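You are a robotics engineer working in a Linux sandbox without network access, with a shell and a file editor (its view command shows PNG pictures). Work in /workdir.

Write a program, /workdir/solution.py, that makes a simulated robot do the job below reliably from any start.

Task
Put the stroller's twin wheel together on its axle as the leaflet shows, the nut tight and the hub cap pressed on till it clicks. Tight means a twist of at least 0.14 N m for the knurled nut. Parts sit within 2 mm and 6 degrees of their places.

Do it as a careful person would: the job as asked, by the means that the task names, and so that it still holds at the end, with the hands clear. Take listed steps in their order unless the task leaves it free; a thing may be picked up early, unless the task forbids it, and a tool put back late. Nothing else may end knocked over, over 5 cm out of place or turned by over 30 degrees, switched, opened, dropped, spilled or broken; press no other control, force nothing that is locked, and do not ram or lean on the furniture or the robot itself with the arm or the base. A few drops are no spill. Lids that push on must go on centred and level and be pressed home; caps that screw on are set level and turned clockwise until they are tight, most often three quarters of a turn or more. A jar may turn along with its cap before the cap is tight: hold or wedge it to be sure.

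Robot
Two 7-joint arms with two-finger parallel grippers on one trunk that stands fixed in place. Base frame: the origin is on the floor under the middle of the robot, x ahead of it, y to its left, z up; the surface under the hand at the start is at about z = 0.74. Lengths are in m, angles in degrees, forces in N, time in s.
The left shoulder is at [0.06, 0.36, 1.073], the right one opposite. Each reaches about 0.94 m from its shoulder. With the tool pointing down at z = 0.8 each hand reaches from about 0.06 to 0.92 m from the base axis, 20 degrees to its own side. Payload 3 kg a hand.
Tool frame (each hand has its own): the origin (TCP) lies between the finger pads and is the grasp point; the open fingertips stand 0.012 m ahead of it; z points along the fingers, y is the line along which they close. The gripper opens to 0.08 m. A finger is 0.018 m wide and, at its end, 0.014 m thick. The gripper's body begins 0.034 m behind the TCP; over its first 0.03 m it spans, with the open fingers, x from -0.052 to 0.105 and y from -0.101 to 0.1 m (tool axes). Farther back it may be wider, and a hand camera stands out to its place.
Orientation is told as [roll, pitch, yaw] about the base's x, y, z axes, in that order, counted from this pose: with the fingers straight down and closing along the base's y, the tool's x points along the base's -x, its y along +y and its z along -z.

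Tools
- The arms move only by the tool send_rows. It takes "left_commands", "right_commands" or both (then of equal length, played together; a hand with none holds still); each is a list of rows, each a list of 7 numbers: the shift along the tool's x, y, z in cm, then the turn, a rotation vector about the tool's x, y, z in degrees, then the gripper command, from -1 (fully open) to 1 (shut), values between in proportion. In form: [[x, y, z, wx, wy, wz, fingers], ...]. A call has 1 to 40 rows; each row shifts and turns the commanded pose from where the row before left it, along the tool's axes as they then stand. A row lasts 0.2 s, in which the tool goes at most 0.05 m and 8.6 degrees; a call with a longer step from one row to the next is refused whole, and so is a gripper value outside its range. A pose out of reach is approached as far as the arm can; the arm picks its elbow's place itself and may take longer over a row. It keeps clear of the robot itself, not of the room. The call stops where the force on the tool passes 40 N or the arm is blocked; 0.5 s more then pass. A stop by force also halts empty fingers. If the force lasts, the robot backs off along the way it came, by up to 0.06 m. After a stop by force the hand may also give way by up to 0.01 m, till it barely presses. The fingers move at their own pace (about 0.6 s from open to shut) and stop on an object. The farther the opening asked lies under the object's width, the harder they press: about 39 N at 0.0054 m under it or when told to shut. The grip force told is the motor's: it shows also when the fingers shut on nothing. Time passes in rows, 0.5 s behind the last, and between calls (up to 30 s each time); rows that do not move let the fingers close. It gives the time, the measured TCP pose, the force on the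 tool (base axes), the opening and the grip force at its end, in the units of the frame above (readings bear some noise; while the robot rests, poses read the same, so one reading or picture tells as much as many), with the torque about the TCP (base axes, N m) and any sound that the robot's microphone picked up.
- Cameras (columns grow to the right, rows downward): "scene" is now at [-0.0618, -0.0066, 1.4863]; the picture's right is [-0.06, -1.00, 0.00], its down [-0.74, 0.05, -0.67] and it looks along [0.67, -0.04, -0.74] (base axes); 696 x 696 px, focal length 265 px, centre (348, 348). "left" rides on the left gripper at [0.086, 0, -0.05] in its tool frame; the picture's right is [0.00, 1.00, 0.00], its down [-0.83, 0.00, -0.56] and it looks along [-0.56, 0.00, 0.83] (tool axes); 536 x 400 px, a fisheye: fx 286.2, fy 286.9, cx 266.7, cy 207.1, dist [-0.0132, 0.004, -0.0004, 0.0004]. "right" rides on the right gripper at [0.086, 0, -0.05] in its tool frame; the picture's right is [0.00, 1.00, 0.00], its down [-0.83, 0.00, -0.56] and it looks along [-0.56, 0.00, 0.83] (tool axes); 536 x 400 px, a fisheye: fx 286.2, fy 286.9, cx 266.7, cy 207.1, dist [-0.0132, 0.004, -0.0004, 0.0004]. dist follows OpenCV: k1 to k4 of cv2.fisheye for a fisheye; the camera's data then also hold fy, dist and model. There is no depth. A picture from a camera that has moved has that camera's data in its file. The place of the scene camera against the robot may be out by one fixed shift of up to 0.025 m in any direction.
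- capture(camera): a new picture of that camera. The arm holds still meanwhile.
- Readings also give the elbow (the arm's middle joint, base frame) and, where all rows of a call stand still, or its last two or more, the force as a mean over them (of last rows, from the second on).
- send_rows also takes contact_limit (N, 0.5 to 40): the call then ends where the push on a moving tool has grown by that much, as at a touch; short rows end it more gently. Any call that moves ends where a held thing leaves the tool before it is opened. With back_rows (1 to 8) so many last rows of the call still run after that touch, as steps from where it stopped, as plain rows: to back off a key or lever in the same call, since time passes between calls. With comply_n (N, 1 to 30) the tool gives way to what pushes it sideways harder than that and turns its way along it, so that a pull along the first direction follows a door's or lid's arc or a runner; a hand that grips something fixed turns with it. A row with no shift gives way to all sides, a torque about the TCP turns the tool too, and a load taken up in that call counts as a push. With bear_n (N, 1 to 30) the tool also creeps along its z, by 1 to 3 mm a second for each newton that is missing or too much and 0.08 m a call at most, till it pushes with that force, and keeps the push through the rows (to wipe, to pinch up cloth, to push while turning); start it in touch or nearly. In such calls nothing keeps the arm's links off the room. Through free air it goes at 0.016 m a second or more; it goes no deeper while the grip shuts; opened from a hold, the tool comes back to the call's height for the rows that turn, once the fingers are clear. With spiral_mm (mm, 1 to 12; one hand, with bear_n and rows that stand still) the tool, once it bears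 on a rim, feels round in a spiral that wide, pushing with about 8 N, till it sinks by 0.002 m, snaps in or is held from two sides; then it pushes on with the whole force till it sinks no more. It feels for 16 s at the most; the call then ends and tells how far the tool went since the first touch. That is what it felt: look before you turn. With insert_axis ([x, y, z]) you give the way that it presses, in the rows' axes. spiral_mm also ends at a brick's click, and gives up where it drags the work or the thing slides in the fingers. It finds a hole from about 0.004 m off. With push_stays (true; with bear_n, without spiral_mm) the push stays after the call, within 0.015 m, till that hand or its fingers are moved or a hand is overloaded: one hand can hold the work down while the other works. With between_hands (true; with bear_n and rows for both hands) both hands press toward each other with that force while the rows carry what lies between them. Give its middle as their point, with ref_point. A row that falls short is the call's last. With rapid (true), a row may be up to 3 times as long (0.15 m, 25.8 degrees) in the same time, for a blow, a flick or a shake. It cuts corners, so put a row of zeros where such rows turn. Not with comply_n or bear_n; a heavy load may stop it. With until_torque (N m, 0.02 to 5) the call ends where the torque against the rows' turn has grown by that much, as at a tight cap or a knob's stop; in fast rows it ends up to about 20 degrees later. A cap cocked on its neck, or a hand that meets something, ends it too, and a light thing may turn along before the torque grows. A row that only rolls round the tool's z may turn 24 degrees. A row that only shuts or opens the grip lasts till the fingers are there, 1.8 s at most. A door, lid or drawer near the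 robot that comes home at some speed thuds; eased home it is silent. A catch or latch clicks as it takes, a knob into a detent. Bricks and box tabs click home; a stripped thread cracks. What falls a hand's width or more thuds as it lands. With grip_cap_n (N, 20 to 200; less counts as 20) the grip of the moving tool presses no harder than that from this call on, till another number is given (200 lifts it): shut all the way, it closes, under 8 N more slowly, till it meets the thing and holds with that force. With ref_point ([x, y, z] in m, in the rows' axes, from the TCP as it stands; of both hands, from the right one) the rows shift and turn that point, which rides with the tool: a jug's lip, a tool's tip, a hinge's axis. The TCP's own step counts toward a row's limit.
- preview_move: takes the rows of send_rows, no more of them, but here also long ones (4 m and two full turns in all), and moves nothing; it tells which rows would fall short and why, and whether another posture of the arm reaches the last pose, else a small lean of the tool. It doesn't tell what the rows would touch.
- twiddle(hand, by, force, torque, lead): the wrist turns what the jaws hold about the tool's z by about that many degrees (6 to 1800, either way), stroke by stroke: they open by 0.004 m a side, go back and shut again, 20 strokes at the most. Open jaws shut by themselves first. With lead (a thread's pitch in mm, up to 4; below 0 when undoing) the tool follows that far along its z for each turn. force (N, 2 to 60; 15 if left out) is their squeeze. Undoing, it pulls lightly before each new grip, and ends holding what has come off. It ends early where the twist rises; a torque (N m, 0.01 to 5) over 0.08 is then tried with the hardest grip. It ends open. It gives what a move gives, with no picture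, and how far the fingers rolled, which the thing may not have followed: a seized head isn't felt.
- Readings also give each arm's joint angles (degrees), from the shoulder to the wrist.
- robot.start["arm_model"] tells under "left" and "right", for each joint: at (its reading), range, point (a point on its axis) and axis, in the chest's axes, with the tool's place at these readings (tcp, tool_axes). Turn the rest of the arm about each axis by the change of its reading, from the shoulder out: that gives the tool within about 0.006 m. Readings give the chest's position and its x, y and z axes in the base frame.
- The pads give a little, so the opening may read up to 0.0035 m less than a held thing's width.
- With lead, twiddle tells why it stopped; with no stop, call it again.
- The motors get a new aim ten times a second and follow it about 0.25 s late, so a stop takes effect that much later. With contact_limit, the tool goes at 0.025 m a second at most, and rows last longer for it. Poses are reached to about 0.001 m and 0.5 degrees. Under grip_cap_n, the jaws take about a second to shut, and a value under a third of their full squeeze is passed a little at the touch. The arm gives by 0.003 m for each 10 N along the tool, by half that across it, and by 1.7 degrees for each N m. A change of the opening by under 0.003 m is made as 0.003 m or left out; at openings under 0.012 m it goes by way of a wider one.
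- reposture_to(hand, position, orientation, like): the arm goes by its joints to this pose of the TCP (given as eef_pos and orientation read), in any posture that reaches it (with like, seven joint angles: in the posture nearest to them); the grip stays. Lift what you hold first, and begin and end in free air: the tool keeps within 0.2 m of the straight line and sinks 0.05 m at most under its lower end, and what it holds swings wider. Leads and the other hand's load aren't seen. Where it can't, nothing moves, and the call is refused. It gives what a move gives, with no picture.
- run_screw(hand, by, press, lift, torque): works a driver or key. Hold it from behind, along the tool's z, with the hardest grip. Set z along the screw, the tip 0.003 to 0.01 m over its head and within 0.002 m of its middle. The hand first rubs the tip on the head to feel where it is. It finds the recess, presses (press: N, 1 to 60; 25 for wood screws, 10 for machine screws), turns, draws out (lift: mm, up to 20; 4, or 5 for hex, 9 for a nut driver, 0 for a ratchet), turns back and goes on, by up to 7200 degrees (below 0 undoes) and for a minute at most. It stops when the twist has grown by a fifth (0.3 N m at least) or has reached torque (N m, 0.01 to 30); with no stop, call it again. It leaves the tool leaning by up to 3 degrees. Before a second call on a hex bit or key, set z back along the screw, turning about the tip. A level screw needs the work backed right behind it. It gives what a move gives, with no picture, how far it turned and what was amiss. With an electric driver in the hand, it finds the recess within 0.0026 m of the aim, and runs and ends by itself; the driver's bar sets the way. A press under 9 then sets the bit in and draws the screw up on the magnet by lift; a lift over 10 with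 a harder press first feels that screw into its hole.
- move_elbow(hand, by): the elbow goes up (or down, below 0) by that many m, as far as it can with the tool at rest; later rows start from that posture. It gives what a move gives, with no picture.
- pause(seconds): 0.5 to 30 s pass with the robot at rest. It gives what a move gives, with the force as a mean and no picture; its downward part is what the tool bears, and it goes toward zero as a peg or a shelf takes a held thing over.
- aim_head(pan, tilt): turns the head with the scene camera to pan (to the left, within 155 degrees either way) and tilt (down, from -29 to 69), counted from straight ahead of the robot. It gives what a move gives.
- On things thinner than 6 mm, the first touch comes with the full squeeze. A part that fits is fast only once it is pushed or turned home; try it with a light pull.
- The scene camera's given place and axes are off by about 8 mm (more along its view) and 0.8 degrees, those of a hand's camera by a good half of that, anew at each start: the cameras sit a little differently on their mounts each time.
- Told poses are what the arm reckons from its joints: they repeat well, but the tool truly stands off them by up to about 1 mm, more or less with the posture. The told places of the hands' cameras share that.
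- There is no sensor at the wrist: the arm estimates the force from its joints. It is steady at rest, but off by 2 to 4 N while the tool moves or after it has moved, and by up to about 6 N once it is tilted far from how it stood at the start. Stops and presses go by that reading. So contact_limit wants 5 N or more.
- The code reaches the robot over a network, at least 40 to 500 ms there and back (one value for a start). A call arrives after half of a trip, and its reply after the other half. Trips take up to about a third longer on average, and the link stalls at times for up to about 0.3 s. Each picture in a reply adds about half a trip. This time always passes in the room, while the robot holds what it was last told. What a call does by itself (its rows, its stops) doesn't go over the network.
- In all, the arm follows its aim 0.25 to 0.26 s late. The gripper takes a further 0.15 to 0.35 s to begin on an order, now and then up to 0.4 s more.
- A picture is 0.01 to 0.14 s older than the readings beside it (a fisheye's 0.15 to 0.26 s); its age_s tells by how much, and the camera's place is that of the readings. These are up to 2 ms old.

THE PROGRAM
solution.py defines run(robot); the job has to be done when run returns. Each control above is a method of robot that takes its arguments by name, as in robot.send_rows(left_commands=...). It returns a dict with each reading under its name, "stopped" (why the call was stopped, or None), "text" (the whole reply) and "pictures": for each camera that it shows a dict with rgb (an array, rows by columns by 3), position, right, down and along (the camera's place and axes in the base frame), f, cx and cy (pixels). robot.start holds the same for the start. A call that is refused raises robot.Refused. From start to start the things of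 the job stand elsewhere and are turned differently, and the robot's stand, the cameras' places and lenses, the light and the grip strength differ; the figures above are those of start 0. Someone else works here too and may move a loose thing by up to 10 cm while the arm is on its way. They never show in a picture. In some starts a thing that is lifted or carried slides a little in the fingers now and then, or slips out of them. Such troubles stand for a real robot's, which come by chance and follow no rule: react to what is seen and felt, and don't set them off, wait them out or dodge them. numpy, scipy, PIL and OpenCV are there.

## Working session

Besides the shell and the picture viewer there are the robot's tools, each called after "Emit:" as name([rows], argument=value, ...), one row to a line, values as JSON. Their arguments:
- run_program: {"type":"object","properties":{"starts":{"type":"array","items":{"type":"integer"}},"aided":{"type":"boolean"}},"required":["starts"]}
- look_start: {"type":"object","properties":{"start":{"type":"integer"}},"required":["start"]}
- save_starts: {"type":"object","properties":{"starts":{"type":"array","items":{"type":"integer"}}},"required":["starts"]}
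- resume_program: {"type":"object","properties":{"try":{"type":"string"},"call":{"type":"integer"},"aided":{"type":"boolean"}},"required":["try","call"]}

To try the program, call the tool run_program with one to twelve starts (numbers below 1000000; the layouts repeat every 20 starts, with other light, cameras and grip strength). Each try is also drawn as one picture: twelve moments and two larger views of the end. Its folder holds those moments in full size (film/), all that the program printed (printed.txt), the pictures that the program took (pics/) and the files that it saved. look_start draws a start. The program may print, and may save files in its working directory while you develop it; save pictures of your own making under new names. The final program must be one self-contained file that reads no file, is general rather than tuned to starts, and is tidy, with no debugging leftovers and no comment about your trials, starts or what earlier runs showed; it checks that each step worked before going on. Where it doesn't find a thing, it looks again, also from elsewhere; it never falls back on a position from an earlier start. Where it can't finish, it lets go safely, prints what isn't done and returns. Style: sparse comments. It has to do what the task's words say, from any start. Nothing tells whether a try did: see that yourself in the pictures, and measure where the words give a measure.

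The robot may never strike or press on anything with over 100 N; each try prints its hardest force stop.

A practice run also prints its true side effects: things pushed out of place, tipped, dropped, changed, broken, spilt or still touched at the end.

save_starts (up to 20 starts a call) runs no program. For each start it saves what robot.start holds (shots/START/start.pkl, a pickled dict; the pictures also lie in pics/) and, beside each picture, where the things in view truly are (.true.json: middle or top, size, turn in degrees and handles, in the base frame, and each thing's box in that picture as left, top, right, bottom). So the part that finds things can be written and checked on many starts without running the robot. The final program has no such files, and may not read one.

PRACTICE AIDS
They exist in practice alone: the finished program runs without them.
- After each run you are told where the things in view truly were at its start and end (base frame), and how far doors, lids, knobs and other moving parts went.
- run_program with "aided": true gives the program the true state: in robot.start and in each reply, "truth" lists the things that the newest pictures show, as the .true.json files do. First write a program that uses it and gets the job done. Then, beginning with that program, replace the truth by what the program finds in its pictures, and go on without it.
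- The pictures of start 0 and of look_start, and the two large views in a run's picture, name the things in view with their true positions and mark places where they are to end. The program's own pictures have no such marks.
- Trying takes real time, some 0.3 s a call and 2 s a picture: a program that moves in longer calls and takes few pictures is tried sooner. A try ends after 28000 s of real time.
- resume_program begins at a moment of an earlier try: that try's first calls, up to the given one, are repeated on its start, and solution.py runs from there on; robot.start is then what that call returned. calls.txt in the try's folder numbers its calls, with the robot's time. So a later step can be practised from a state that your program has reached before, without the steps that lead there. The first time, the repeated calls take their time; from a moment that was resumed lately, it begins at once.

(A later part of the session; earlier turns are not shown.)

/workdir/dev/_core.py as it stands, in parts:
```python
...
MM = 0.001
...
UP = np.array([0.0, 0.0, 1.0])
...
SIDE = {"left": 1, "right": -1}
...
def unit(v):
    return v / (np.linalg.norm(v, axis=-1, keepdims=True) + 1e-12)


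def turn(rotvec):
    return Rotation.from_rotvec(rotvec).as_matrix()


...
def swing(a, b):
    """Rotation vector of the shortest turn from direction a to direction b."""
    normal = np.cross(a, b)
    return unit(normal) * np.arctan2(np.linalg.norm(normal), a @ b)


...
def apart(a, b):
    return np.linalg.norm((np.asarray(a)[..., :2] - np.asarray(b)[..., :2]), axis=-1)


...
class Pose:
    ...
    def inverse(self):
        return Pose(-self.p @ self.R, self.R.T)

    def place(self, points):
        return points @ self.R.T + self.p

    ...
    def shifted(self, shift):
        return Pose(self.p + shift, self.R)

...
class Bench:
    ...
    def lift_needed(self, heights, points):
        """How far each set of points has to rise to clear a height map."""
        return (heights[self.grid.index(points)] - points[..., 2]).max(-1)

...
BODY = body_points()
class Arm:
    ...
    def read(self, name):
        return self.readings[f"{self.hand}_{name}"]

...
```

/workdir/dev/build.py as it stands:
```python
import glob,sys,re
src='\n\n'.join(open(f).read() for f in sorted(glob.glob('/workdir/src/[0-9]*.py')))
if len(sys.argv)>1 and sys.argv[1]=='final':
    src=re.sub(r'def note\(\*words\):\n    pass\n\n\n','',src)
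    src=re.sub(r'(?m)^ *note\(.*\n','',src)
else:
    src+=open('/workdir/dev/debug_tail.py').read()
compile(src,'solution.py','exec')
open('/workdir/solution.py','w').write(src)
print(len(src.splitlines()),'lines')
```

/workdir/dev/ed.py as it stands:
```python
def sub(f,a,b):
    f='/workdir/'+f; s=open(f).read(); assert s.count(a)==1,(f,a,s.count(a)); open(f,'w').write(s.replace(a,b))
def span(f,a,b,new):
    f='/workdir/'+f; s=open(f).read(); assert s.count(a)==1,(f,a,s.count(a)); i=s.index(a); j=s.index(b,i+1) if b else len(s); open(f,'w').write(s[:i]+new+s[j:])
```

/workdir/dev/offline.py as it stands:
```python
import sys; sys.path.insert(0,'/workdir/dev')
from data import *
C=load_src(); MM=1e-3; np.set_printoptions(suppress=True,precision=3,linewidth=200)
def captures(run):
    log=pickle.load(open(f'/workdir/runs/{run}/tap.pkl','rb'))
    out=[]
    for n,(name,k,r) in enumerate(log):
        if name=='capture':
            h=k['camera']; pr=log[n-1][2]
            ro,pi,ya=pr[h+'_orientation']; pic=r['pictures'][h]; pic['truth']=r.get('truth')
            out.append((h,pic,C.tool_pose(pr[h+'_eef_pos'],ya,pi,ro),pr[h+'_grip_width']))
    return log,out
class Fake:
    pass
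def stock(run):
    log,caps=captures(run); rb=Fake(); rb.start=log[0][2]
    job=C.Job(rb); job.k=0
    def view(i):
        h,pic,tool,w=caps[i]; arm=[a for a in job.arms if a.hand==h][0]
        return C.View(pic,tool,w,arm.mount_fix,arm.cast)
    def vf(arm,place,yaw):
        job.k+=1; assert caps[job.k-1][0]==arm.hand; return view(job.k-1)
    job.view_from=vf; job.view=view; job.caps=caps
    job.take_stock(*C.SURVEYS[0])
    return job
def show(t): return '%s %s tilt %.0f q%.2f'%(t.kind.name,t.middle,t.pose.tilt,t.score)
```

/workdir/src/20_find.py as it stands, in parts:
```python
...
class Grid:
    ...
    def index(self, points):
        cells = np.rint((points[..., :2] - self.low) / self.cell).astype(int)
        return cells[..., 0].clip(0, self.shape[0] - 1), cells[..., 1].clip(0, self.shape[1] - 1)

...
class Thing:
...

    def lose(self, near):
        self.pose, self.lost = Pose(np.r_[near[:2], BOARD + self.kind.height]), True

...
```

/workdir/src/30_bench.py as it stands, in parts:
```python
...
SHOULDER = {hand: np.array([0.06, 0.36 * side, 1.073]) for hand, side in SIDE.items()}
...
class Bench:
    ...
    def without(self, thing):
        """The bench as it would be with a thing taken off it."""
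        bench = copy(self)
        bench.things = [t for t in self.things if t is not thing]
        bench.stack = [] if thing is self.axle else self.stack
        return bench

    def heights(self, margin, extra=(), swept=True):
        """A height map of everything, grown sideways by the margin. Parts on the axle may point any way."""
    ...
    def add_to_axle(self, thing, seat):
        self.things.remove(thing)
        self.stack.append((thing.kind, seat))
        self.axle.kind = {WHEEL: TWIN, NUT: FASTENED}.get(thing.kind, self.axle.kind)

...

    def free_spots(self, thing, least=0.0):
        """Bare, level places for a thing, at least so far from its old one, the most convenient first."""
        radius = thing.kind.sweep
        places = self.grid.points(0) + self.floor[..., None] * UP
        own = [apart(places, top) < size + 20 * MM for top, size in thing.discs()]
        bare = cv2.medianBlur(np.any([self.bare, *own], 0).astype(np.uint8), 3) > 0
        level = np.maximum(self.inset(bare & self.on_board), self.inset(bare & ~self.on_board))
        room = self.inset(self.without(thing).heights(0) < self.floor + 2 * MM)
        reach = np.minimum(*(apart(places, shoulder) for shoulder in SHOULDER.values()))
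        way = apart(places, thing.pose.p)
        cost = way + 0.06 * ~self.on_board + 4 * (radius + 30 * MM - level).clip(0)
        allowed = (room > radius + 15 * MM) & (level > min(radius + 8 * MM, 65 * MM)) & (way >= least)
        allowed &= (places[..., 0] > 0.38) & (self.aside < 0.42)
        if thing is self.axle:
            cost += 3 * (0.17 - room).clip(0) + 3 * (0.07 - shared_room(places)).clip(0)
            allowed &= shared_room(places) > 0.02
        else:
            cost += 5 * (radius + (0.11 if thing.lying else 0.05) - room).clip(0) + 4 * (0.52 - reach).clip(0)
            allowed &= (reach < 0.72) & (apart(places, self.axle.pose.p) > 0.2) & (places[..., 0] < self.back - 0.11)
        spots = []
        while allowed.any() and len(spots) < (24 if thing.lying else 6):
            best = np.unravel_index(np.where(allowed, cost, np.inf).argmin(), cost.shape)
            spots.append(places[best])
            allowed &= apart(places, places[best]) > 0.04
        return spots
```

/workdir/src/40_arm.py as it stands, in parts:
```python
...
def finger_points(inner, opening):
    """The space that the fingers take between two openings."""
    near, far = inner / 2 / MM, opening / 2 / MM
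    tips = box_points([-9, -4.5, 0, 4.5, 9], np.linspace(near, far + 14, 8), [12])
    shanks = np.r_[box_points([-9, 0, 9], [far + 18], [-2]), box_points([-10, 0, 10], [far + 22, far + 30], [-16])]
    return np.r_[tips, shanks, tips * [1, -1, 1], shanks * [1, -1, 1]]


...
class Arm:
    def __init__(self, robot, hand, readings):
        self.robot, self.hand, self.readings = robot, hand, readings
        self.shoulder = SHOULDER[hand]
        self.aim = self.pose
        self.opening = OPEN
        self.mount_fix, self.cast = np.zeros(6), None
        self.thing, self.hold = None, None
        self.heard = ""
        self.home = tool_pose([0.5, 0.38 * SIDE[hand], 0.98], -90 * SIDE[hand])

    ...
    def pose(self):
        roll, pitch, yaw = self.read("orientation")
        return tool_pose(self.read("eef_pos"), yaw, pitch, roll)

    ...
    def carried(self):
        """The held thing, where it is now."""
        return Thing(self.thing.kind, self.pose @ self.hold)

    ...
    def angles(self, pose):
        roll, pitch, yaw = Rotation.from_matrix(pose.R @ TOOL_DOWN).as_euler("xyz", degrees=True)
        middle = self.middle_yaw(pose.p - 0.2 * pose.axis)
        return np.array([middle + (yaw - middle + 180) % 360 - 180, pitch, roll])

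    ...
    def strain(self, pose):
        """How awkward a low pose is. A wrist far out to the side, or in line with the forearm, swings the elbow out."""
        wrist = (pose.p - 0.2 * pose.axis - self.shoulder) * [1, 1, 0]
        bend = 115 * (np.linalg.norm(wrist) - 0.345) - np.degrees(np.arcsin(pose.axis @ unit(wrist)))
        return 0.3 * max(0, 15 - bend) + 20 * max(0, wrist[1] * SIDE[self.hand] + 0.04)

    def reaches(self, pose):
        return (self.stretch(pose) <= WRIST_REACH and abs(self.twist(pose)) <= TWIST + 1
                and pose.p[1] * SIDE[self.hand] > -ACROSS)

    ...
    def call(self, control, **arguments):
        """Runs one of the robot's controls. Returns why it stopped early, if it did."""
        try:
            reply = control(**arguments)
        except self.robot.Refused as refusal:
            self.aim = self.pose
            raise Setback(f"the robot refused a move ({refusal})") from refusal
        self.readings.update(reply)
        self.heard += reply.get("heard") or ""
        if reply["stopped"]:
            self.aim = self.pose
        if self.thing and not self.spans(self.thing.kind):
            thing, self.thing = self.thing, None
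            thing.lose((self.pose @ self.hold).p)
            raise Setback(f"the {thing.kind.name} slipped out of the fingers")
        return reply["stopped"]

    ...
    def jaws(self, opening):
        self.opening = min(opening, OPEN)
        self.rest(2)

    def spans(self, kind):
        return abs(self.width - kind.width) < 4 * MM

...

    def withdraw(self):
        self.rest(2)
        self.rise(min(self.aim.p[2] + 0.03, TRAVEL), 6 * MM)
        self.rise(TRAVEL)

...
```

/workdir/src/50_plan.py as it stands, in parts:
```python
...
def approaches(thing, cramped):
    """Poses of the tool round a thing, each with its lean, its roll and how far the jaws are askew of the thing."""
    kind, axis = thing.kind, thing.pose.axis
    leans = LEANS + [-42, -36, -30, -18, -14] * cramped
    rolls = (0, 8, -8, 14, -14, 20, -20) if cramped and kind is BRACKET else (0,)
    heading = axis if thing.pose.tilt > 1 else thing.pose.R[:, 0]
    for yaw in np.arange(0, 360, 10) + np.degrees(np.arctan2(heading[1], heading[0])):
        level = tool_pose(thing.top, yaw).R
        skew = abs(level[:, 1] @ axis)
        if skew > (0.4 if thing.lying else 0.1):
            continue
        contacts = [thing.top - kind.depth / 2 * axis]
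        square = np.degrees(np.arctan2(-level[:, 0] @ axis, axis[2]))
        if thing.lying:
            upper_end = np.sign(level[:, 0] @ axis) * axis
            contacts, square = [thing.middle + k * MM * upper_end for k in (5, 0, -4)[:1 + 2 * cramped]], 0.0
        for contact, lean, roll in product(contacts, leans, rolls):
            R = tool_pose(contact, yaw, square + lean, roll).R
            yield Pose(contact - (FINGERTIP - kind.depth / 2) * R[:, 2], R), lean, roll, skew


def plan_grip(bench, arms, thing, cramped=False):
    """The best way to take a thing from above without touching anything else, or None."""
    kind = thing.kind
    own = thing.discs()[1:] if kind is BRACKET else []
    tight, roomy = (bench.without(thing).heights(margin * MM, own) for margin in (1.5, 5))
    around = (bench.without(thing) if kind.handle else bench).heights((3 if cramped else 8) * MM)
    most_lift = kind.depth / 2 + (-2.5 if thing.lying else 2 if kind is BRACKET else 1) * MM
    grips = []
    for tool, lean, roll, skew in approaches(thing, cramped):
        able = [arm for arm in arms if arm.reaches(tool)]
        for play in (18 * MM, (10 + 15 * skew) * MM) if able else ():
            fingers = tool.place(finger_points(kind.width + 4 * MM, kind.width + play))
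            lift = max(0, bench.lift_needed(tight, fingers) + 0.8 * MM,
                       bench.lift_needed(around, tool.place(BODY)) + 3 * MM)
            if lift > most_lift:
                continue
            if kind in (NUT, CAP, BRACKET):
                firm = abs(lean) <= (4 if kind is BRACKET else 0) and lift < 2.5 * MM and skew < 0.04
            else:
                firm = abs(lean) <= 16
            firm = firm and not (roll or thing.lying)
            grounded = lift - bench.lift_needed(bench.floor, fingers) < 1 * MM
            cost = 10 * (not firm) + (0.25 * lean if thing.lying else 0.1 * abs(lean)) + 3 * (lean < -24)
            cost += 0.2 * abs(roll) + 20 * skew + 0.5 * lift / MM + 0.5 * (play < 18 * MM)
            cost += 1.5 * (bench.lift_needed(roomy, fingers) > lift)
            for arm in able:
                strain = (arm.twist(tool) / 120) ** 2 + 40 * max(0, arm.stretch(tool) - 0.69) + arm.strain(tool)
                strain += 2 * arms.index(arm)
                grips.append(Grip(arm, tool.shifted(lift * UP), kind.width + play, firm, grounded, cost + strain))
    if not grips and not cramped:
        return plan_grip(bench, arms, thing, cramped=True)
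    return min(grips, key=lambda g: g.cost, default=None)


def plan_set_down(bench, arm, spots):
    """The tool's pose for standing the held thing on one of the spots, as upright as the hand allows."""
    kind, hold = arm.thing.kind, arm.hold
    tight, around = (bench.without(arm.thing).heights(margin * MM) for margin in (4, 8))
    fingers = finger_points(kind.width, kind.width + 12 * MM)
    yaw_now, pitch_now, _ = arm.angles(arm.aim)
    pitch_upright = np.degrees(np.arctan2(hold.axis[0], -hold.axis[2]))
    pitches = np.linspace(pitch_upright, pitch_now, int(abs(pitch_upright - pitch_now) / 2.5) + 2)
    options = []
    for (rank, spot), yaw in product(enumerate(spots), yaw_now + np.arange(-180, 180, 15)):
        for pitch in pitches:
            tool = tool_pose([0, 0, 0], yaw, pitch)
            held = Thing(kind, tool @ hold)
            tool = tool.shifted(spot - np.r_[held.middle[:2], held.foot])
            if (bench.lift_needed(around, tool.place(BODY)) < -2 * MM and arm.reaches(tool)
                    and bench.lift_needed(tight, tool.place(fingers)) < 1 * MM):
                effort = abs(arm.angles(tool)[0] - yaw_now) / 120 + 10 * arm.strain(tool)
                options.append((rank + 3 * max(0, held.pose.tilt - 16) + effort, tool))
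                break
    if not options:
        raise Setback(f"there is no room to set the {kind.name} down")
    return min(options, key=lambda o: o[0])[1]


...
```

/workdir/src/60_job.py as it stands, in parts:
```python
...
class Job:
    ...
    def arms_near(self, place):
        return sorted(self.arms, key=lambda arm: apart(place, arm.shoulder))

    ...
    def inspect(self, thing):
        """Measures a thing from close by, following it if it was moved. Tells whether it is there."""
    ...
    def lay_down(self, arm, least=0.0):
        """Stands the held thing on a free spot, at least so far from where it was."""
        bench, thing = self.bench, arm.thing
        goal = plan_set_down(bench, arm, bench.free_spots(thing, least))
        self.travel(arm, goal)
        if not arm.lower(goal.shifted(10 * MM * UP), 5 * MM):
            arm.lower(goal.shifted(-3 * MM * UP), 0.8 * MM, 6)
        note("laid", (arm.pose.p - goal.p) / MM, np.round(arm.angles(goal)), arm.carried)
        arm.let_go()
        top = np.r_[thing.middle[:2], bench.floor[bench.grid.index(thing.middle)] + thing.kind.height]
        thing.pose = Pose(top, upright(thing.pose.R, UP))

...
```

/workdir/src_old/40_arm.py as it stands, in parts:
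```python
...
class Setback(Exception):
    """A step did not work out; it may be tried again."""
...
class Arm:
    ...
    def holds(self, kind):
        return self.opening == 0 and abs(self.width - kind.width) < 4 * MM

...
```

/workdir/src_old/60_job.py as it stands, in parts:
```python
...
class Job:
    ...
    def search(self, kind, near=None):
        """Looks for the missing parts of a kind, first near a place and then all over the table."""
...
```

```bash
cd /workdir/dev; for s in 43 63; do echo == $s; awk '/== spacer/,/== leg/' ../runs/021_start$s/log.txt | grep -v " dz \| axle \|posture" | sed -e 's/the commanded pose is now.*//' -e 's/^ *[0-9]* //' -e 's/ q0.00//' | tr -s ' ' | cut -c1-170; done
```

```text
== 43
#252 p50 == spacer sleeve
#258 p52 inspect [sleev 0.873,0.257,0.7469 t89 q0.66 err -1.1,0.3,0.9 T90]
#258 p52 ROOM [brack 0.817,0.133,0.7660 t0 q0.71 err -3.8,-1.7,0.0 T0]
#264 p54 inspect [brack 0.820,0.136,0.7660 t0 q0.68 err -1.0,1.0,0.0 T0]
#264 p54 grip left [-25. -4. -0.] open 0.056 firm 0 gr 0 cost 13.9 [brack 0.820,0.136,0.7660 t0 q0.71 err -1.0,1.0,0.0 T0]
#268 p55 pregrasp [ 0.08 -0.1 -0. ] share 0.70
#275 p55 took 0.0362 [brack 0.820,0.136,0.7852 t0 err -0.6,1.2,19.2 T0]
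#277 p55 !! stopped in row 5 (left hand): the held thing left the tool; 
#277 p55 HEARD thud
#277 p55 SETBACK the leg bracket slipped out of the fingers
#285 p57 inspect [sleev 0.873,0.257,0.7468 t89 q0.59 err -0.8,0.1,0.8 T90]
#285 p57 grip left [-19. -18. 0.] open 0.031 firm 0 gr 1 cost 15.2 [sleev 0.873,0.257,0.7468 t89 q0.69 err -0.8,0.1,0.8 T90]
#289 p58 pregrasp [ 2.06 -0.02 0. ] share 0.47
#297 p58 took 0.0121 [sleev 0.877,0.258,0.7663 t86 err 2.7,1.1,20.3 T90]
#303 p58 laid [-1.15 0.25 -0.48] [-169. 51. 0.] [sleev 0.587,-0.150,0.7621 t17 err -287.1,-406.7,16.1 T90]
#323 p62 inspect [sleev 0.585,-0.150,0.7610 t0 q0.68 err 0.1,-0.4,0.0 T180]
#323 p62 grip right [70. 0. 0.] open 0.031 firm 1 gr 0 cost 0.0 [sleev 0.585,-0.150,0.7610 t0 q0.69 err 0.1,-0.4,0.0 T180]
#327 p63 pregrasp [0. 0. 0.] share 0.00
#327 p63 SETBACK the spacer sleeve is not where it was
#340 p67 inspect [sleev 0.647,-0.136,0.7610 t0 q0.85 err -0.6,-0.7,0.0 T180]
#346 p69 inspect [sleev 0.647,-0.136,0.7610 t0 q0.74 err -0.8,-0.7,0.0 T180]
#346 p69 grip right [70. 0. -0.] open 0.031 firm 1 gr 0 cost 0.0 [sleev 0.647,-0.136,0.7610 t0 q0.69 err -0.8,-0.7,0.0 T180]
#350 p70 pregrasp [0.31 0.65 0. ] share 0.79
#357 p70 took 0.0131 [sleev 0.648,-0.135,0.7809 t0 err -0.1,0.3,19.9 T180]
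#365 p72 in hand [-0.1 0.7 -0.7 0.2 -0.9 0. ] share 0.72 [sleev 0.668,0.034,0.8892 t1 err -0.2,0.4,0.2 T180]
#372 p72 enter True 1.5 [-2.4, 1.0, 2.4]
#373 p72 SPIRAL 49.6 stopped in row 2 (right hand): it sank and bears again, or is held from two sides; 
#375 p73 in hand [ 0.1 -0.2 0.5 0.1 -0.9 0. ] share 0.39 [sleev 0.668,0.035,0.8253 t1 err -0.4,0.5,0.3 T179]
#375 p73 entered? off 0.9 sunk 50.0 tilt 1.1
#386 p75 == leg bracket
== 63
#210 p43 == spacer sleeve
#217 p45 inspect [sleev 0.873,0.258,0.7469 t90 q0.62 err -0.9,0.7,0.9 T90]
#217 p45 ROOM [brack 0.819,0.132,0.7660 t0 q0.67 err -1.8,-2.8,0.0 T0]
#223 p47 inspect [brack 0.820,0.136,0.7660 t0 q0.61 err -0.7,1.0,-0.0 T0]
#223 p47 grip left [-23. -4. -0.] open 0.056 firm 0 gr 0 cost 13.9 [brack 0.820,0.136,0.7660 t0 q0.67 err -0.7,1.0,-0.0 T0]
#227 p48 pregrasp [ 0.04 0.27 -0. ] share 0.69
#237 p48 took 0.0369 [brack 0.820,0.135,0.7862 t0 err -0.5,0.4,20.2 T0]
#242 p48 laid [-1.24 -0.39 0.29] [-8. -4. 0.] [brack 0.431,-0.000,0.7563 t0 err -390.2,-135.3,-9.7 T0]
#253 p50 inspect [sleev 0.874,0.258,0.7468 t89 q0.65 err -0.4,0.6,0.8 T90]
#253 p50 grip left [-11. -18. 0.] open 0.031 firm 0 gr 1 cost 13.2 [sleev 0.874,0.258,0.7468 t89 q0.71 err -0.4,0.6,0.8 T90]
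#257 p51 pregrasp [ 1.6 -0.18 0. ] share 0.40
#262 p51 touch -0.5
#266 p51 took 0.0121 [sleev 0.875,0.258,0.7668 t86 err 1.2,0.8,20.8 T90]
#272 p51 laid [-0.09 -0.81 -0.9 ] [-71. 44. 0.] [sleev 0.746,0.261,0.7620 t25 err -128.1,4.2,16.0 T90]
#284 p53 inspect [sleev 0.742,0.272,0.7569 t90 q0.63 err -0.6,0.1,0.9 T90]
#284 p53 grip left [-72. -16. 0.] open 0.031 firm 0 gr 1 cost 8.7 [sleev 0.742,0.272,0.7569 t90 q0.71 err -0.6,0.1,0.9 T90]
#289 p54 pregrasp [ 0.06 -0.18 -0. ] share 0.65
#292 p54 touch -0.5
#296 p54 took 0.0121 [sleev 0.743,0.272,0.7766 t91 err 0.0,-0.2,20.6 T90]
#301 p54 laid [ 0.99 -0.75 -1.17] [-72. 48. 0.] [sleev 0.707,0.231,0.7618 t27 err -36.1,-40.7,5.8 T90]
#312 p56 inspect [sleev 0.708,0.226,0.7610 t0 q0.75 err -0.1,-0.0,0.0 T180]
#312 p56 grip left [-60. 0. 0.] open 0.031 firm 1 gr 0 cost 0.0 [sleev 0.708,0.226,0.7610 t0 q0.71 err -0.1,-0.0,0.0 T180]
#316 p57 pregrasp [0.1 0.1 0. ] share 0.88
#326 p57 took 0.0131 [sleev 0.708,0.226,0.7807 t0 err 0.1,0.5,19.7 T180]
#334 p59 in hand [-0.1 -0. -0. -0. -0.5 -0. ] share 0.86 [sleev 0.668,0.035,0.8877 t0 err -0.4,0.0,0.7 T180]
#338 p59 enter False 7.6 [-0.4, -0.1, -0.3]
#340 p60 in hand [-0. 0.3 -0.1 -0. 0.3 -0. ] share 0.81 [sleev 0.668,0.035,0.8676 t0 err -0.1,0.2,0.6 T179]
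#340 p60 entered? off 0.1 sunk 7.5 tilt 0.4
#341 p60 sink False 0.4 [-0.8, -2.7, 1.7]
#352 p62 == leg bracket
```

```bash
cd /workdir/dev; export OMP_NUM_THREADS=1; python3 - <<'E'
from ed import *
sub('src/20_find.py','''    def lose(self, near):''','''    def width(self, tool):
        """Its size between the jaws of a tool."""
        return self.kind.height if abs(self.pose.axis @ tool.R[:, 1]) > 0.8 else self.kind.width

    def lose(self, near):''')
sub('src/40_arm.py',"self.thing, self.hold = None, None\n","self.thing, self.hold, self.span = None, None, 0.0\n")
sub('src/40_arm.py',"if self.thing and not self.spans(self.thing.kind):","if self.thing and not self.holds():")
span('src/40_arm.py',"    def spans(self, kind):","    def withdraw(self):",'''    def holds(self):
        return abs(self.width - self.span) < 4 * MM

    def clasp(self, thing):
        """Shuts the jaws on a thing that stands between them. They centre it and square it up."""
        kind, opening = thing.kind, self.opening
        hold, self.span = self.pose.inverse() @ thing.pose, thing.width(self.pose)
        self.jaws(0)
        if not self.holds():
            width = self.width
            self.jaws(opening)
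            raise Setback(f"the fingers closed to {width / MM:.0f} mm on the {kind.name}")
        middle = Thing(kind, hold).middle * [1, 0, 1]
        axis = unit(hold.axis * ([1, 0, 1] if self.span == kind.width else [0, 1, 0]))
        if thing.lying and axis[0] < 0:
            axis = -axis
        self.thing, self.hold = thing, Pose(middle + kind.height / 2 * axis, turn(swing(hold.axis, axis)) @ hold.R)

    def unclasp(self):
        if self.thing:
            self.thing.pose, self.thing = self.carried.pose, None
        self.jaws(self.span + 11 * MM)

''')
sub('src/50_plan.py','''        if skew > (0.4 if thing.lying else 0.1):
            continue
''','''        endwise = thing.lying and cramped and skew > 0.96
        if skew > (0.4 if thing.lying else 0.1) and not endwise:
            continue
''')
sub('src/50_plan.py','''            upper_end = np.sign(level[:, 0] @ axis) * axis
            contacts, square = [thing.middle + k * MM * upper_end for k in (5, 0, -4)[:1 + 2 * cramped]], 0.0
''','''            contacts, square = [thing.middle + k * MM * level[:, 0] for k in (5, 0, -4)[:1 + 2 * cramped]], 0.0
''')
sub('src/50_plan.py','''        able = [arm for arm in arms if arm.reaches(tool)]
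''','''        able, width = [arm for arm in arms if arm.reaches(tool)], thing.width(tool)
''')
sub('src/50_plan.py',"finger_points(kind.width + 4 * MM, kind.width + play)","finger_points(width + 4 * MM, width + play)")
sub('src/50_plan.py',"tool.shifted(lift * UP), kind.width + play, firm","tool.shifted(lift * UP), width + play, firm")
sub('src/50_plan.py',"finger_points(kind.width, kind.width + 12 * MM)","finger_points(arm.span, arm.span + 12 * MM)")
sub('src/50_plan.py',"pitch_upright = np.degrees(np.arctan2(hold.axis[0], -hold.axis[2]))","pitch_upright = np.degrees(np.arctan2(hold.axis[0], -hold.axis[2])) if arm.span == kind.width else 0.0")
sub('src/30_bench.py','''    def free_spots(self, thing, least=0.0):
        """Bare, level places for a thing, at least so far from its old one, the most convenient first."""''','''    def free_spots(self, thing, hand, least):
        """Bare, level places for a hand to put a thing, at least so far from its old one, the handiest first."""''')
sub('src/30_bench.py',"reach = np.minimum(*(apart(places, shoulder) for shoulder in SHOULDER.values()))\n        way","reach = apart(places, SHOULDER[hand])\n        way")
sub('src/30_bench.py','''(places[..., 0] < self.back - 0.11)
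''','''(places[..., 0] < self.back - 0.11)
            allowed &= places[..., 1] * SIDE[hand] > (0.0 if thing.lying else -0.15)
''')
sub('src/60_job.py',"bench.free_spots(thing, least)","bench.free_spots(thing, arm.hand, least)")
E
grep -n "spans\|\.width" ../src/*.py | grep -v "kind.width"
cat > t_lie.py <<'E'
from offline import *
import time
run,i=sys.argv[1],int(sys.argv[2])
job=stock(run); b=job.bench
th=[t for t in b.things if t.kind is C.SPACER][0]
for k in (C.RING,C.WASHER,C.BEARING):
    t=min((t for t in b.things if t.kind is k),key=lambda t:C.apart(t.pose.p,job.tip)); b.add_to_axle(t,0.01)
def trial():
    p=th.middle
    g=C.plan_grip(b,job.arms_near(p),th)
    if not g: print(p,th.pose.axis,"none"); return
    arm=g.arm; arm.aim=g.tool; y,pi,ro=arm.angles(g.tool)
    arm.readings[arm.hand+'_orientation']=[ro,pi,y]; arm.readings[arm.hand+'_eef_pos']=g.tool.p; arm.readings[arm.hand+'_grip_width']=th.width(g.tool); arm.jaws=lambda o:None
    arm.clasp(th)
    try: goal=C.plan_set_down(b,arm,b.free_spots(th,arm.hand,0))
    except C.Setback as e: print(p,e); return
    print(p,arm.hand,arm.angles(g.tool).round(),arm.span,'->',arm.angles(goal).round(),show(C.Thing(th.kind,goal@arm.hold))[14:-6],'strain %.1f'%arm.strain(goal))
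th.pose=C.Pose(np.array([.541,-.218,.76])); vs=[job.view(i),job.view(i+1)]; job.views_of=lambda *a,**k:vs; job.inspect(th); print(show(th),th.pose.axis); trial()
rng=np.random.default_rng(0)
for k in range(30):
    a=rng.uniform(0,6.28); ax=np.array([np.cos(a),np.sin(a),0]); p=np.array([rng.uniform(.52,.58),rng.uniform(-.3,.3),0]); 
    if b.without(th).heights(0.015)[b.grid.index(p)]>.752 or abs(p[0]-.558)<.012: continue
    p[2]=b.floor[b.grid.index(p)]+.007
    th.pose=C.Pose(p+.011*ax,C.turn(C.swing(C.UP,ax))); trial()
E
python3 t_lie.py 021_start3 78
```

```text
../src/10_vision.py:376:def lattice(spans, step):
../src/10_vision.py:378:    axes = [np.arange(-(s // step), s // step + 1) * step * MM for s in spans]
../src/40_arm.py:188:        return abs(self.width - self.span) < 4 * MM
../src/40_arm.py:193:        hold, self.span = self.pose.inverse() @ thing.pose, thing.width(self.pose)
../src/40_arm.py:196:            width = self.width
../src/40_arm.py:222:        return View(picture, self.pose, self.width, self.mount_fix, self.cast)
../src/50_plan.py:52:        able, width = [arm for arm in arms if arm.reaches(tool)], thing.width(tool)
../src/60_job.py:281:        note("took", grip.arm.width, grip.arm.carried)
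../src/60_job.py:440:        note("  wind %.0f left %.0f z %.4f" % (span, arm.twist(arm.pose) + TWIST, arm.pose.p[2]), arm.read("moment"), arm.read("wrist_force"), arm.width, bool(stopped))
spacer sleeve [ 0.541 -0.218  0.747] tilt 90 q0.71 [ 0.435  0.9   -0.002]
[ 0.541 -0.218  0.747] right [164. -18.   0.] 0.022 -> [164.   0.   0.] [ 0.588 -0.23   0.757] tilt 90 strain 0.0
[ 0.536 -0.275  0.747] right [29.  0.  0.] 0.013000000000000001 -> [44. 47.  0.] [ 0.59  -0.238  0.763] tilt 42 strain 0.0
[0.522 0.138 0.747] right [-51. -24.   0.] 0.013000000000000001 -> [-51. -24.   0.] [ 0.428 -0.002  0.747] tilt 90 strain 0.0
[0.572 0.025 0.757] left [ 63. -24.   0.] 0.013000000000000001 -> [ 48. -24.   0.] [0.428 0.    0.747] tilt 90 strain 0.0
[ 0.545 -0.283  0.747] right [188. -18.   0.] 0.022 -> [188.   0.   0.] [ 0.59  -0.238  0.757] tilt 90 strain 0.0
[0.543 0.298 0.747] left [21. 16.  0.] 0.013000000000000001 -> [-129.   46.    0.] [0.498 0.142 0.752] tilt 60 strain 0.0
[ 0.543 -0.219  0.747] right [168. -18.   0.] 0.022 -> [168.   0.   0.] [ 0.588 -0.23   0.757] tilt 90 strain 0.0
[0.573 0.26  0.757] left [-185.  -16.    0.] 0.013000000000000001 -> [ 55. -26.   0.] [0.498 0.142 0.749] tilt 80 strain 0.0
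[ 0.54  -0.065  0.747] right [24.  0.  0.] 0.013000000000000001 -> [-6. 47.  0.] [ 0.588 -0.15   0.763] tilt 42 strain 0.0
[0.534 0.074 0.747] left [-40.   0.   0.] 0.013000000000000001 -> [ 50. -30.   0.] [0.47  0.072 0.752] tilt 60 strain 0.0
[ 0.573 -0.265  0.757] right [ 86. -24.  -0.] 0.013000000000000001 -> [ 86. -31.  -0.] [ 0.578 -0.318  0.758] tilt 83 strain 1.8
[ 0.529 -0.03   0.747] right [-39.   4.   0.] 0.013000000000000001 -> [-39.  46.   0.] [ 0.428 -0.002  0.753] tilt 47 strain 0.0
[ 0.534 -0.269  0.747] right [187. -18.   0.] 0.022 -> [187.   0.   0.] [ 0.59  -0.238  0.757] tilt 90 strain 0.0
[ 0.532 -0.246  0.747] right [-34.   0.   0.] 0.013000000000000001 -> [-4. 47.  0.] [ 0.59  -0.238  0.763] tilt 42 strain 0.0
[0.538 0.103 0.747] left [29. -8.  0.] 0.013000000000000001 -> [59. 47.  0.] [0.428 0.    0.753] tilt 35 strain 0.0
[ 0.577 -0.081  0.757] right [ 72. -12.  -0.] 0.013000000000000001 -> [ 87. -27.   0.] [ 0.588 -0.15   0.76 ] tilt 75 strain 0.1
[ 0.577 -0.     0.757] right [-22. -12.  -0.] 0.013000000000000001 -> [-22.  48.   0.] [ 0.588 -0.15   0.763] tilt 30 strain 0.0
[0.527 0.137 0.747] right [-25. -24.  -0.] 0.013000000000000001 -> [-40. -24.  -0.] [ 0.428 -0.002  0.747] tilt 90 strain 0.0
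```

```bash
cd /workdir/dev; export OMP_NUM_THREADS=1; python3 - <<'E'
from ed import *
span('src/40_arm.py',"        middle = Thing(kind, hold).middle * [1, 0, 1]","    def unclasp(self):",'''        middle = Thing(kind, hold).middle * [1, 0, 1]
        R = hold.R * [1, -1, -1] if thing.lying and hold.axis[0] < 0 else hold.R
        axis = unit(R[:, 2] * ([1, 0, 1] if self.span == kind.width else [0, 1, 0]))
        self.thing, self.hold = thing, Pose(middle + kind.height / 2 * axis, turn(swing(R[:, 2], axis)) @ R)

''')
E
python3 t_lie.py 021_start3 78
```

```text
spacer sleeve [ 0.541 -0.218  0.747] tilt 90 q0.71 [ 0.435  0.9   -0.002]
[ 0.541 -0.218  0.747] right [164. -18.   0.] 0.022 -> [164.   0.   0.] [ 0.588 -0.23   0.757] tilt 90 strain 0.0
[ 0.536 -0.275  0.747] right [29.  0.  0.] 0.013000000000000001 -> [44. 47.  0.] [ 0.59  -0.238  0.763] tilt 42 strain 0.0
[0.522 0.138 0.747] right [-51. -24.   0.] 0.013000000000000001 -> [-36.  47.   0.] [ 0.428 -0.002  0.753] tilt 19 strain 0.0
[0.572 0.025 0.757] left [ 63. -24.   0.] 0.013000000000000001 -> [-27.  47.   0.] [0.428 0.    0.753] tilt 19 strain 0.0
[ 0.545 -0.283  0.747] right [188. -18.   0.] 0.022 -> [188.   0.   0.] [ 0.59  -0.238  0.757] tilt 90 strain 0.0
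[0.543 0.298 0.747] left [21. 16.  0.] 0.013000000000000001 -> [-129.   46.    0.] [0.498 0.142 0.752] tilt 60 strain 0.0
[ 0.543 -0.219  0.747] right [168. -18.   0.] 0.022 -> [168.   0.   0.] [ 0.588 -0.23   0.757] tilt 90 strain 0.0
[0.573 0.26  0.757] left [-185.  -16.    0.] 0.013000000000000001 -> [-125.   47.    0.] [0.498 0.142 0.753] tilt 27 strain 0.0
[ 0.54  -0.065  0.747] right [24.  0.  0.] 0.013000000000000001 -> [-6. 47.  0.] [ 0.588 -0.15   0.763] tilt 42 strain 0.0
[0.534 0.074 0.747] left [-40.   0.   0.] 0.013000000000000001 -> [-130.   46.    0.] [0.47  0.072 0.753] tilt 44 strain 0.0
[ 0.573 -0.265  0.757] right [ 86. -24.  -0.] 0.013000000000000001 -> [101.  47.   0.] [ 0.59  -0.24   0.763] tilt 19 strain 0.0
[ 0.529 -0.03   0.747] right [-39.   4.   0.] 0.013000000000000001 -> [-39.  46.   0.] [ 0.428 -0.002  0.753] tilt 47 strain 0.0
[ 0.534 -0.269  0.747] right [187. -18.   0.] 0.022 -> [187.   0.   0.] [ 0.59  -0.238  0.757] tilt 90 strain 0.0
[ 0.532 -0.246  0.747] right [-34.   0.   0.] 0.013000000000000001 -> [-4. 47.  0.] [ 0.59  -0.238  0.763] tilt 42 strain 0.0
[0.538 0.103 0.747] left [29. -8.  0.] 0.013000000000000001 -> [59. 47.  0.] [0.428 0.    0.753] tilt 35 strain 0.0
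[ 0.577 -0.081  0.757] right [ 72. -12.  -0.] 0.013000000000000001 -> [132.  46.   0.] [ 0.588 -0.15   0.763] tilt 32 strain 0.0
[ 0.577 -0.     0.757] right [-22. -12.  -0.] 0.013000000000000001 -> [-22.  48.   0.] [ 0.588 -0.15   0.763] tilt 30 strain 0.0
[0.527 0.137 0.747] right [-25. -24.  -0.] 0.013000000000000001 -> [-25.  47.  -0.] [ 0.428 -0.002  0.753] tilt 19 strain 0.0
```

```bash
cd /workdir/dev; export OMP_NUM_THREADS=1; python3 - <<'E'
from ed import *
sub('src/50_plan.py','''            if (bench.lift_needed(around, tool.place(BODY)) < -2 * MM and arm.reaches(tool)
''','''            topples = 30 < held.pose.tilt < 80
            if (not topples and bench.lift_needed(around, tool.place(BODY)) < -2 * MM and arm.reaches(tool)
''')
E
cat > slips.py <<'E'
import glob,re,sys,collections
H=collections.Counter()
for f in sorted(glob.glob('/workdir/runs/0*/log.txt')):
    run=f.split('/')[-2]
    if int(run[:3])<int(sys.argv[1]): continue
    L=open(f).read().splitlines(); out=[]
    for i,l in enumerate(L):
        if 'HEARD' in l: H[l.split('HEARD')[1]]+=1
        m=re.search(r'SETBACK the (.*) slipped',l)
        if m:
            key=m.group(1).split()[-1][:5]; res='?'
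            for k in L[i+1:]:
                if ' grip ' in k and key in k: 
                    t=re.search(r' t(\d+) .* T(\d+)',k); res='t%s/T%s'%t.groups() if t else '?'; break
                if ' == ' in k: res='onaxle'; break
            out.append(key+':'+res)
    if out: print(run,*out)
print(H)
E
python3 slips.py 12
```

```text
015_start1 wheel:t0/T0
015_start4 nut:onaxle washe:?
016_start3 ring:t0/T0
016_start4 brack:t0/T0 washe:t0/T180 nut:t0/T0
016_start7 washe:t0/T0 sleev:t89/T90 nut:onaxle nut:onaxle
017_start15 wheel:t6/T6
017_start16 brack:t0/T0 beari:t0/T0
017_start19 sleev:t89/T90 brack:t0/T0
017_start5 nut:onaxle
018_start14 beari:t0/T0 brack:t0/T0
018_start3 sleev:t89/T90
018_start5 brack:t0/T0
018_start8 nut:t0/T0
019_start15 wheel:onaxle beari:t0/T0 brack:t0/T0
019_start2 washe:t0/T0
019_start30 wheel:t7/T6 wheel:t0/T0
019_start32 nut:onaxle
019_start33 beari:t0/T0
019_start43 beari:t0/T0
021_start15 washe:t0/T180
021_start2 washe:t0/T0 brack:t0/T0 washe:t0/T0
021_start3 washe:t0/T0 brack:? sleev:t89/T90 sleev:?
021_start30 ring:t0/T0
021_start43 washe:t0/T0 brack:onaxle beari:t43/T43 beari:t0/T0
Counter({' snap': 50, ' thud': 27})
```

```bash
cd /workdir; python3 dev/build.py; cp solution.py dev/sol_022.py
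```

```text
1828 lines
```

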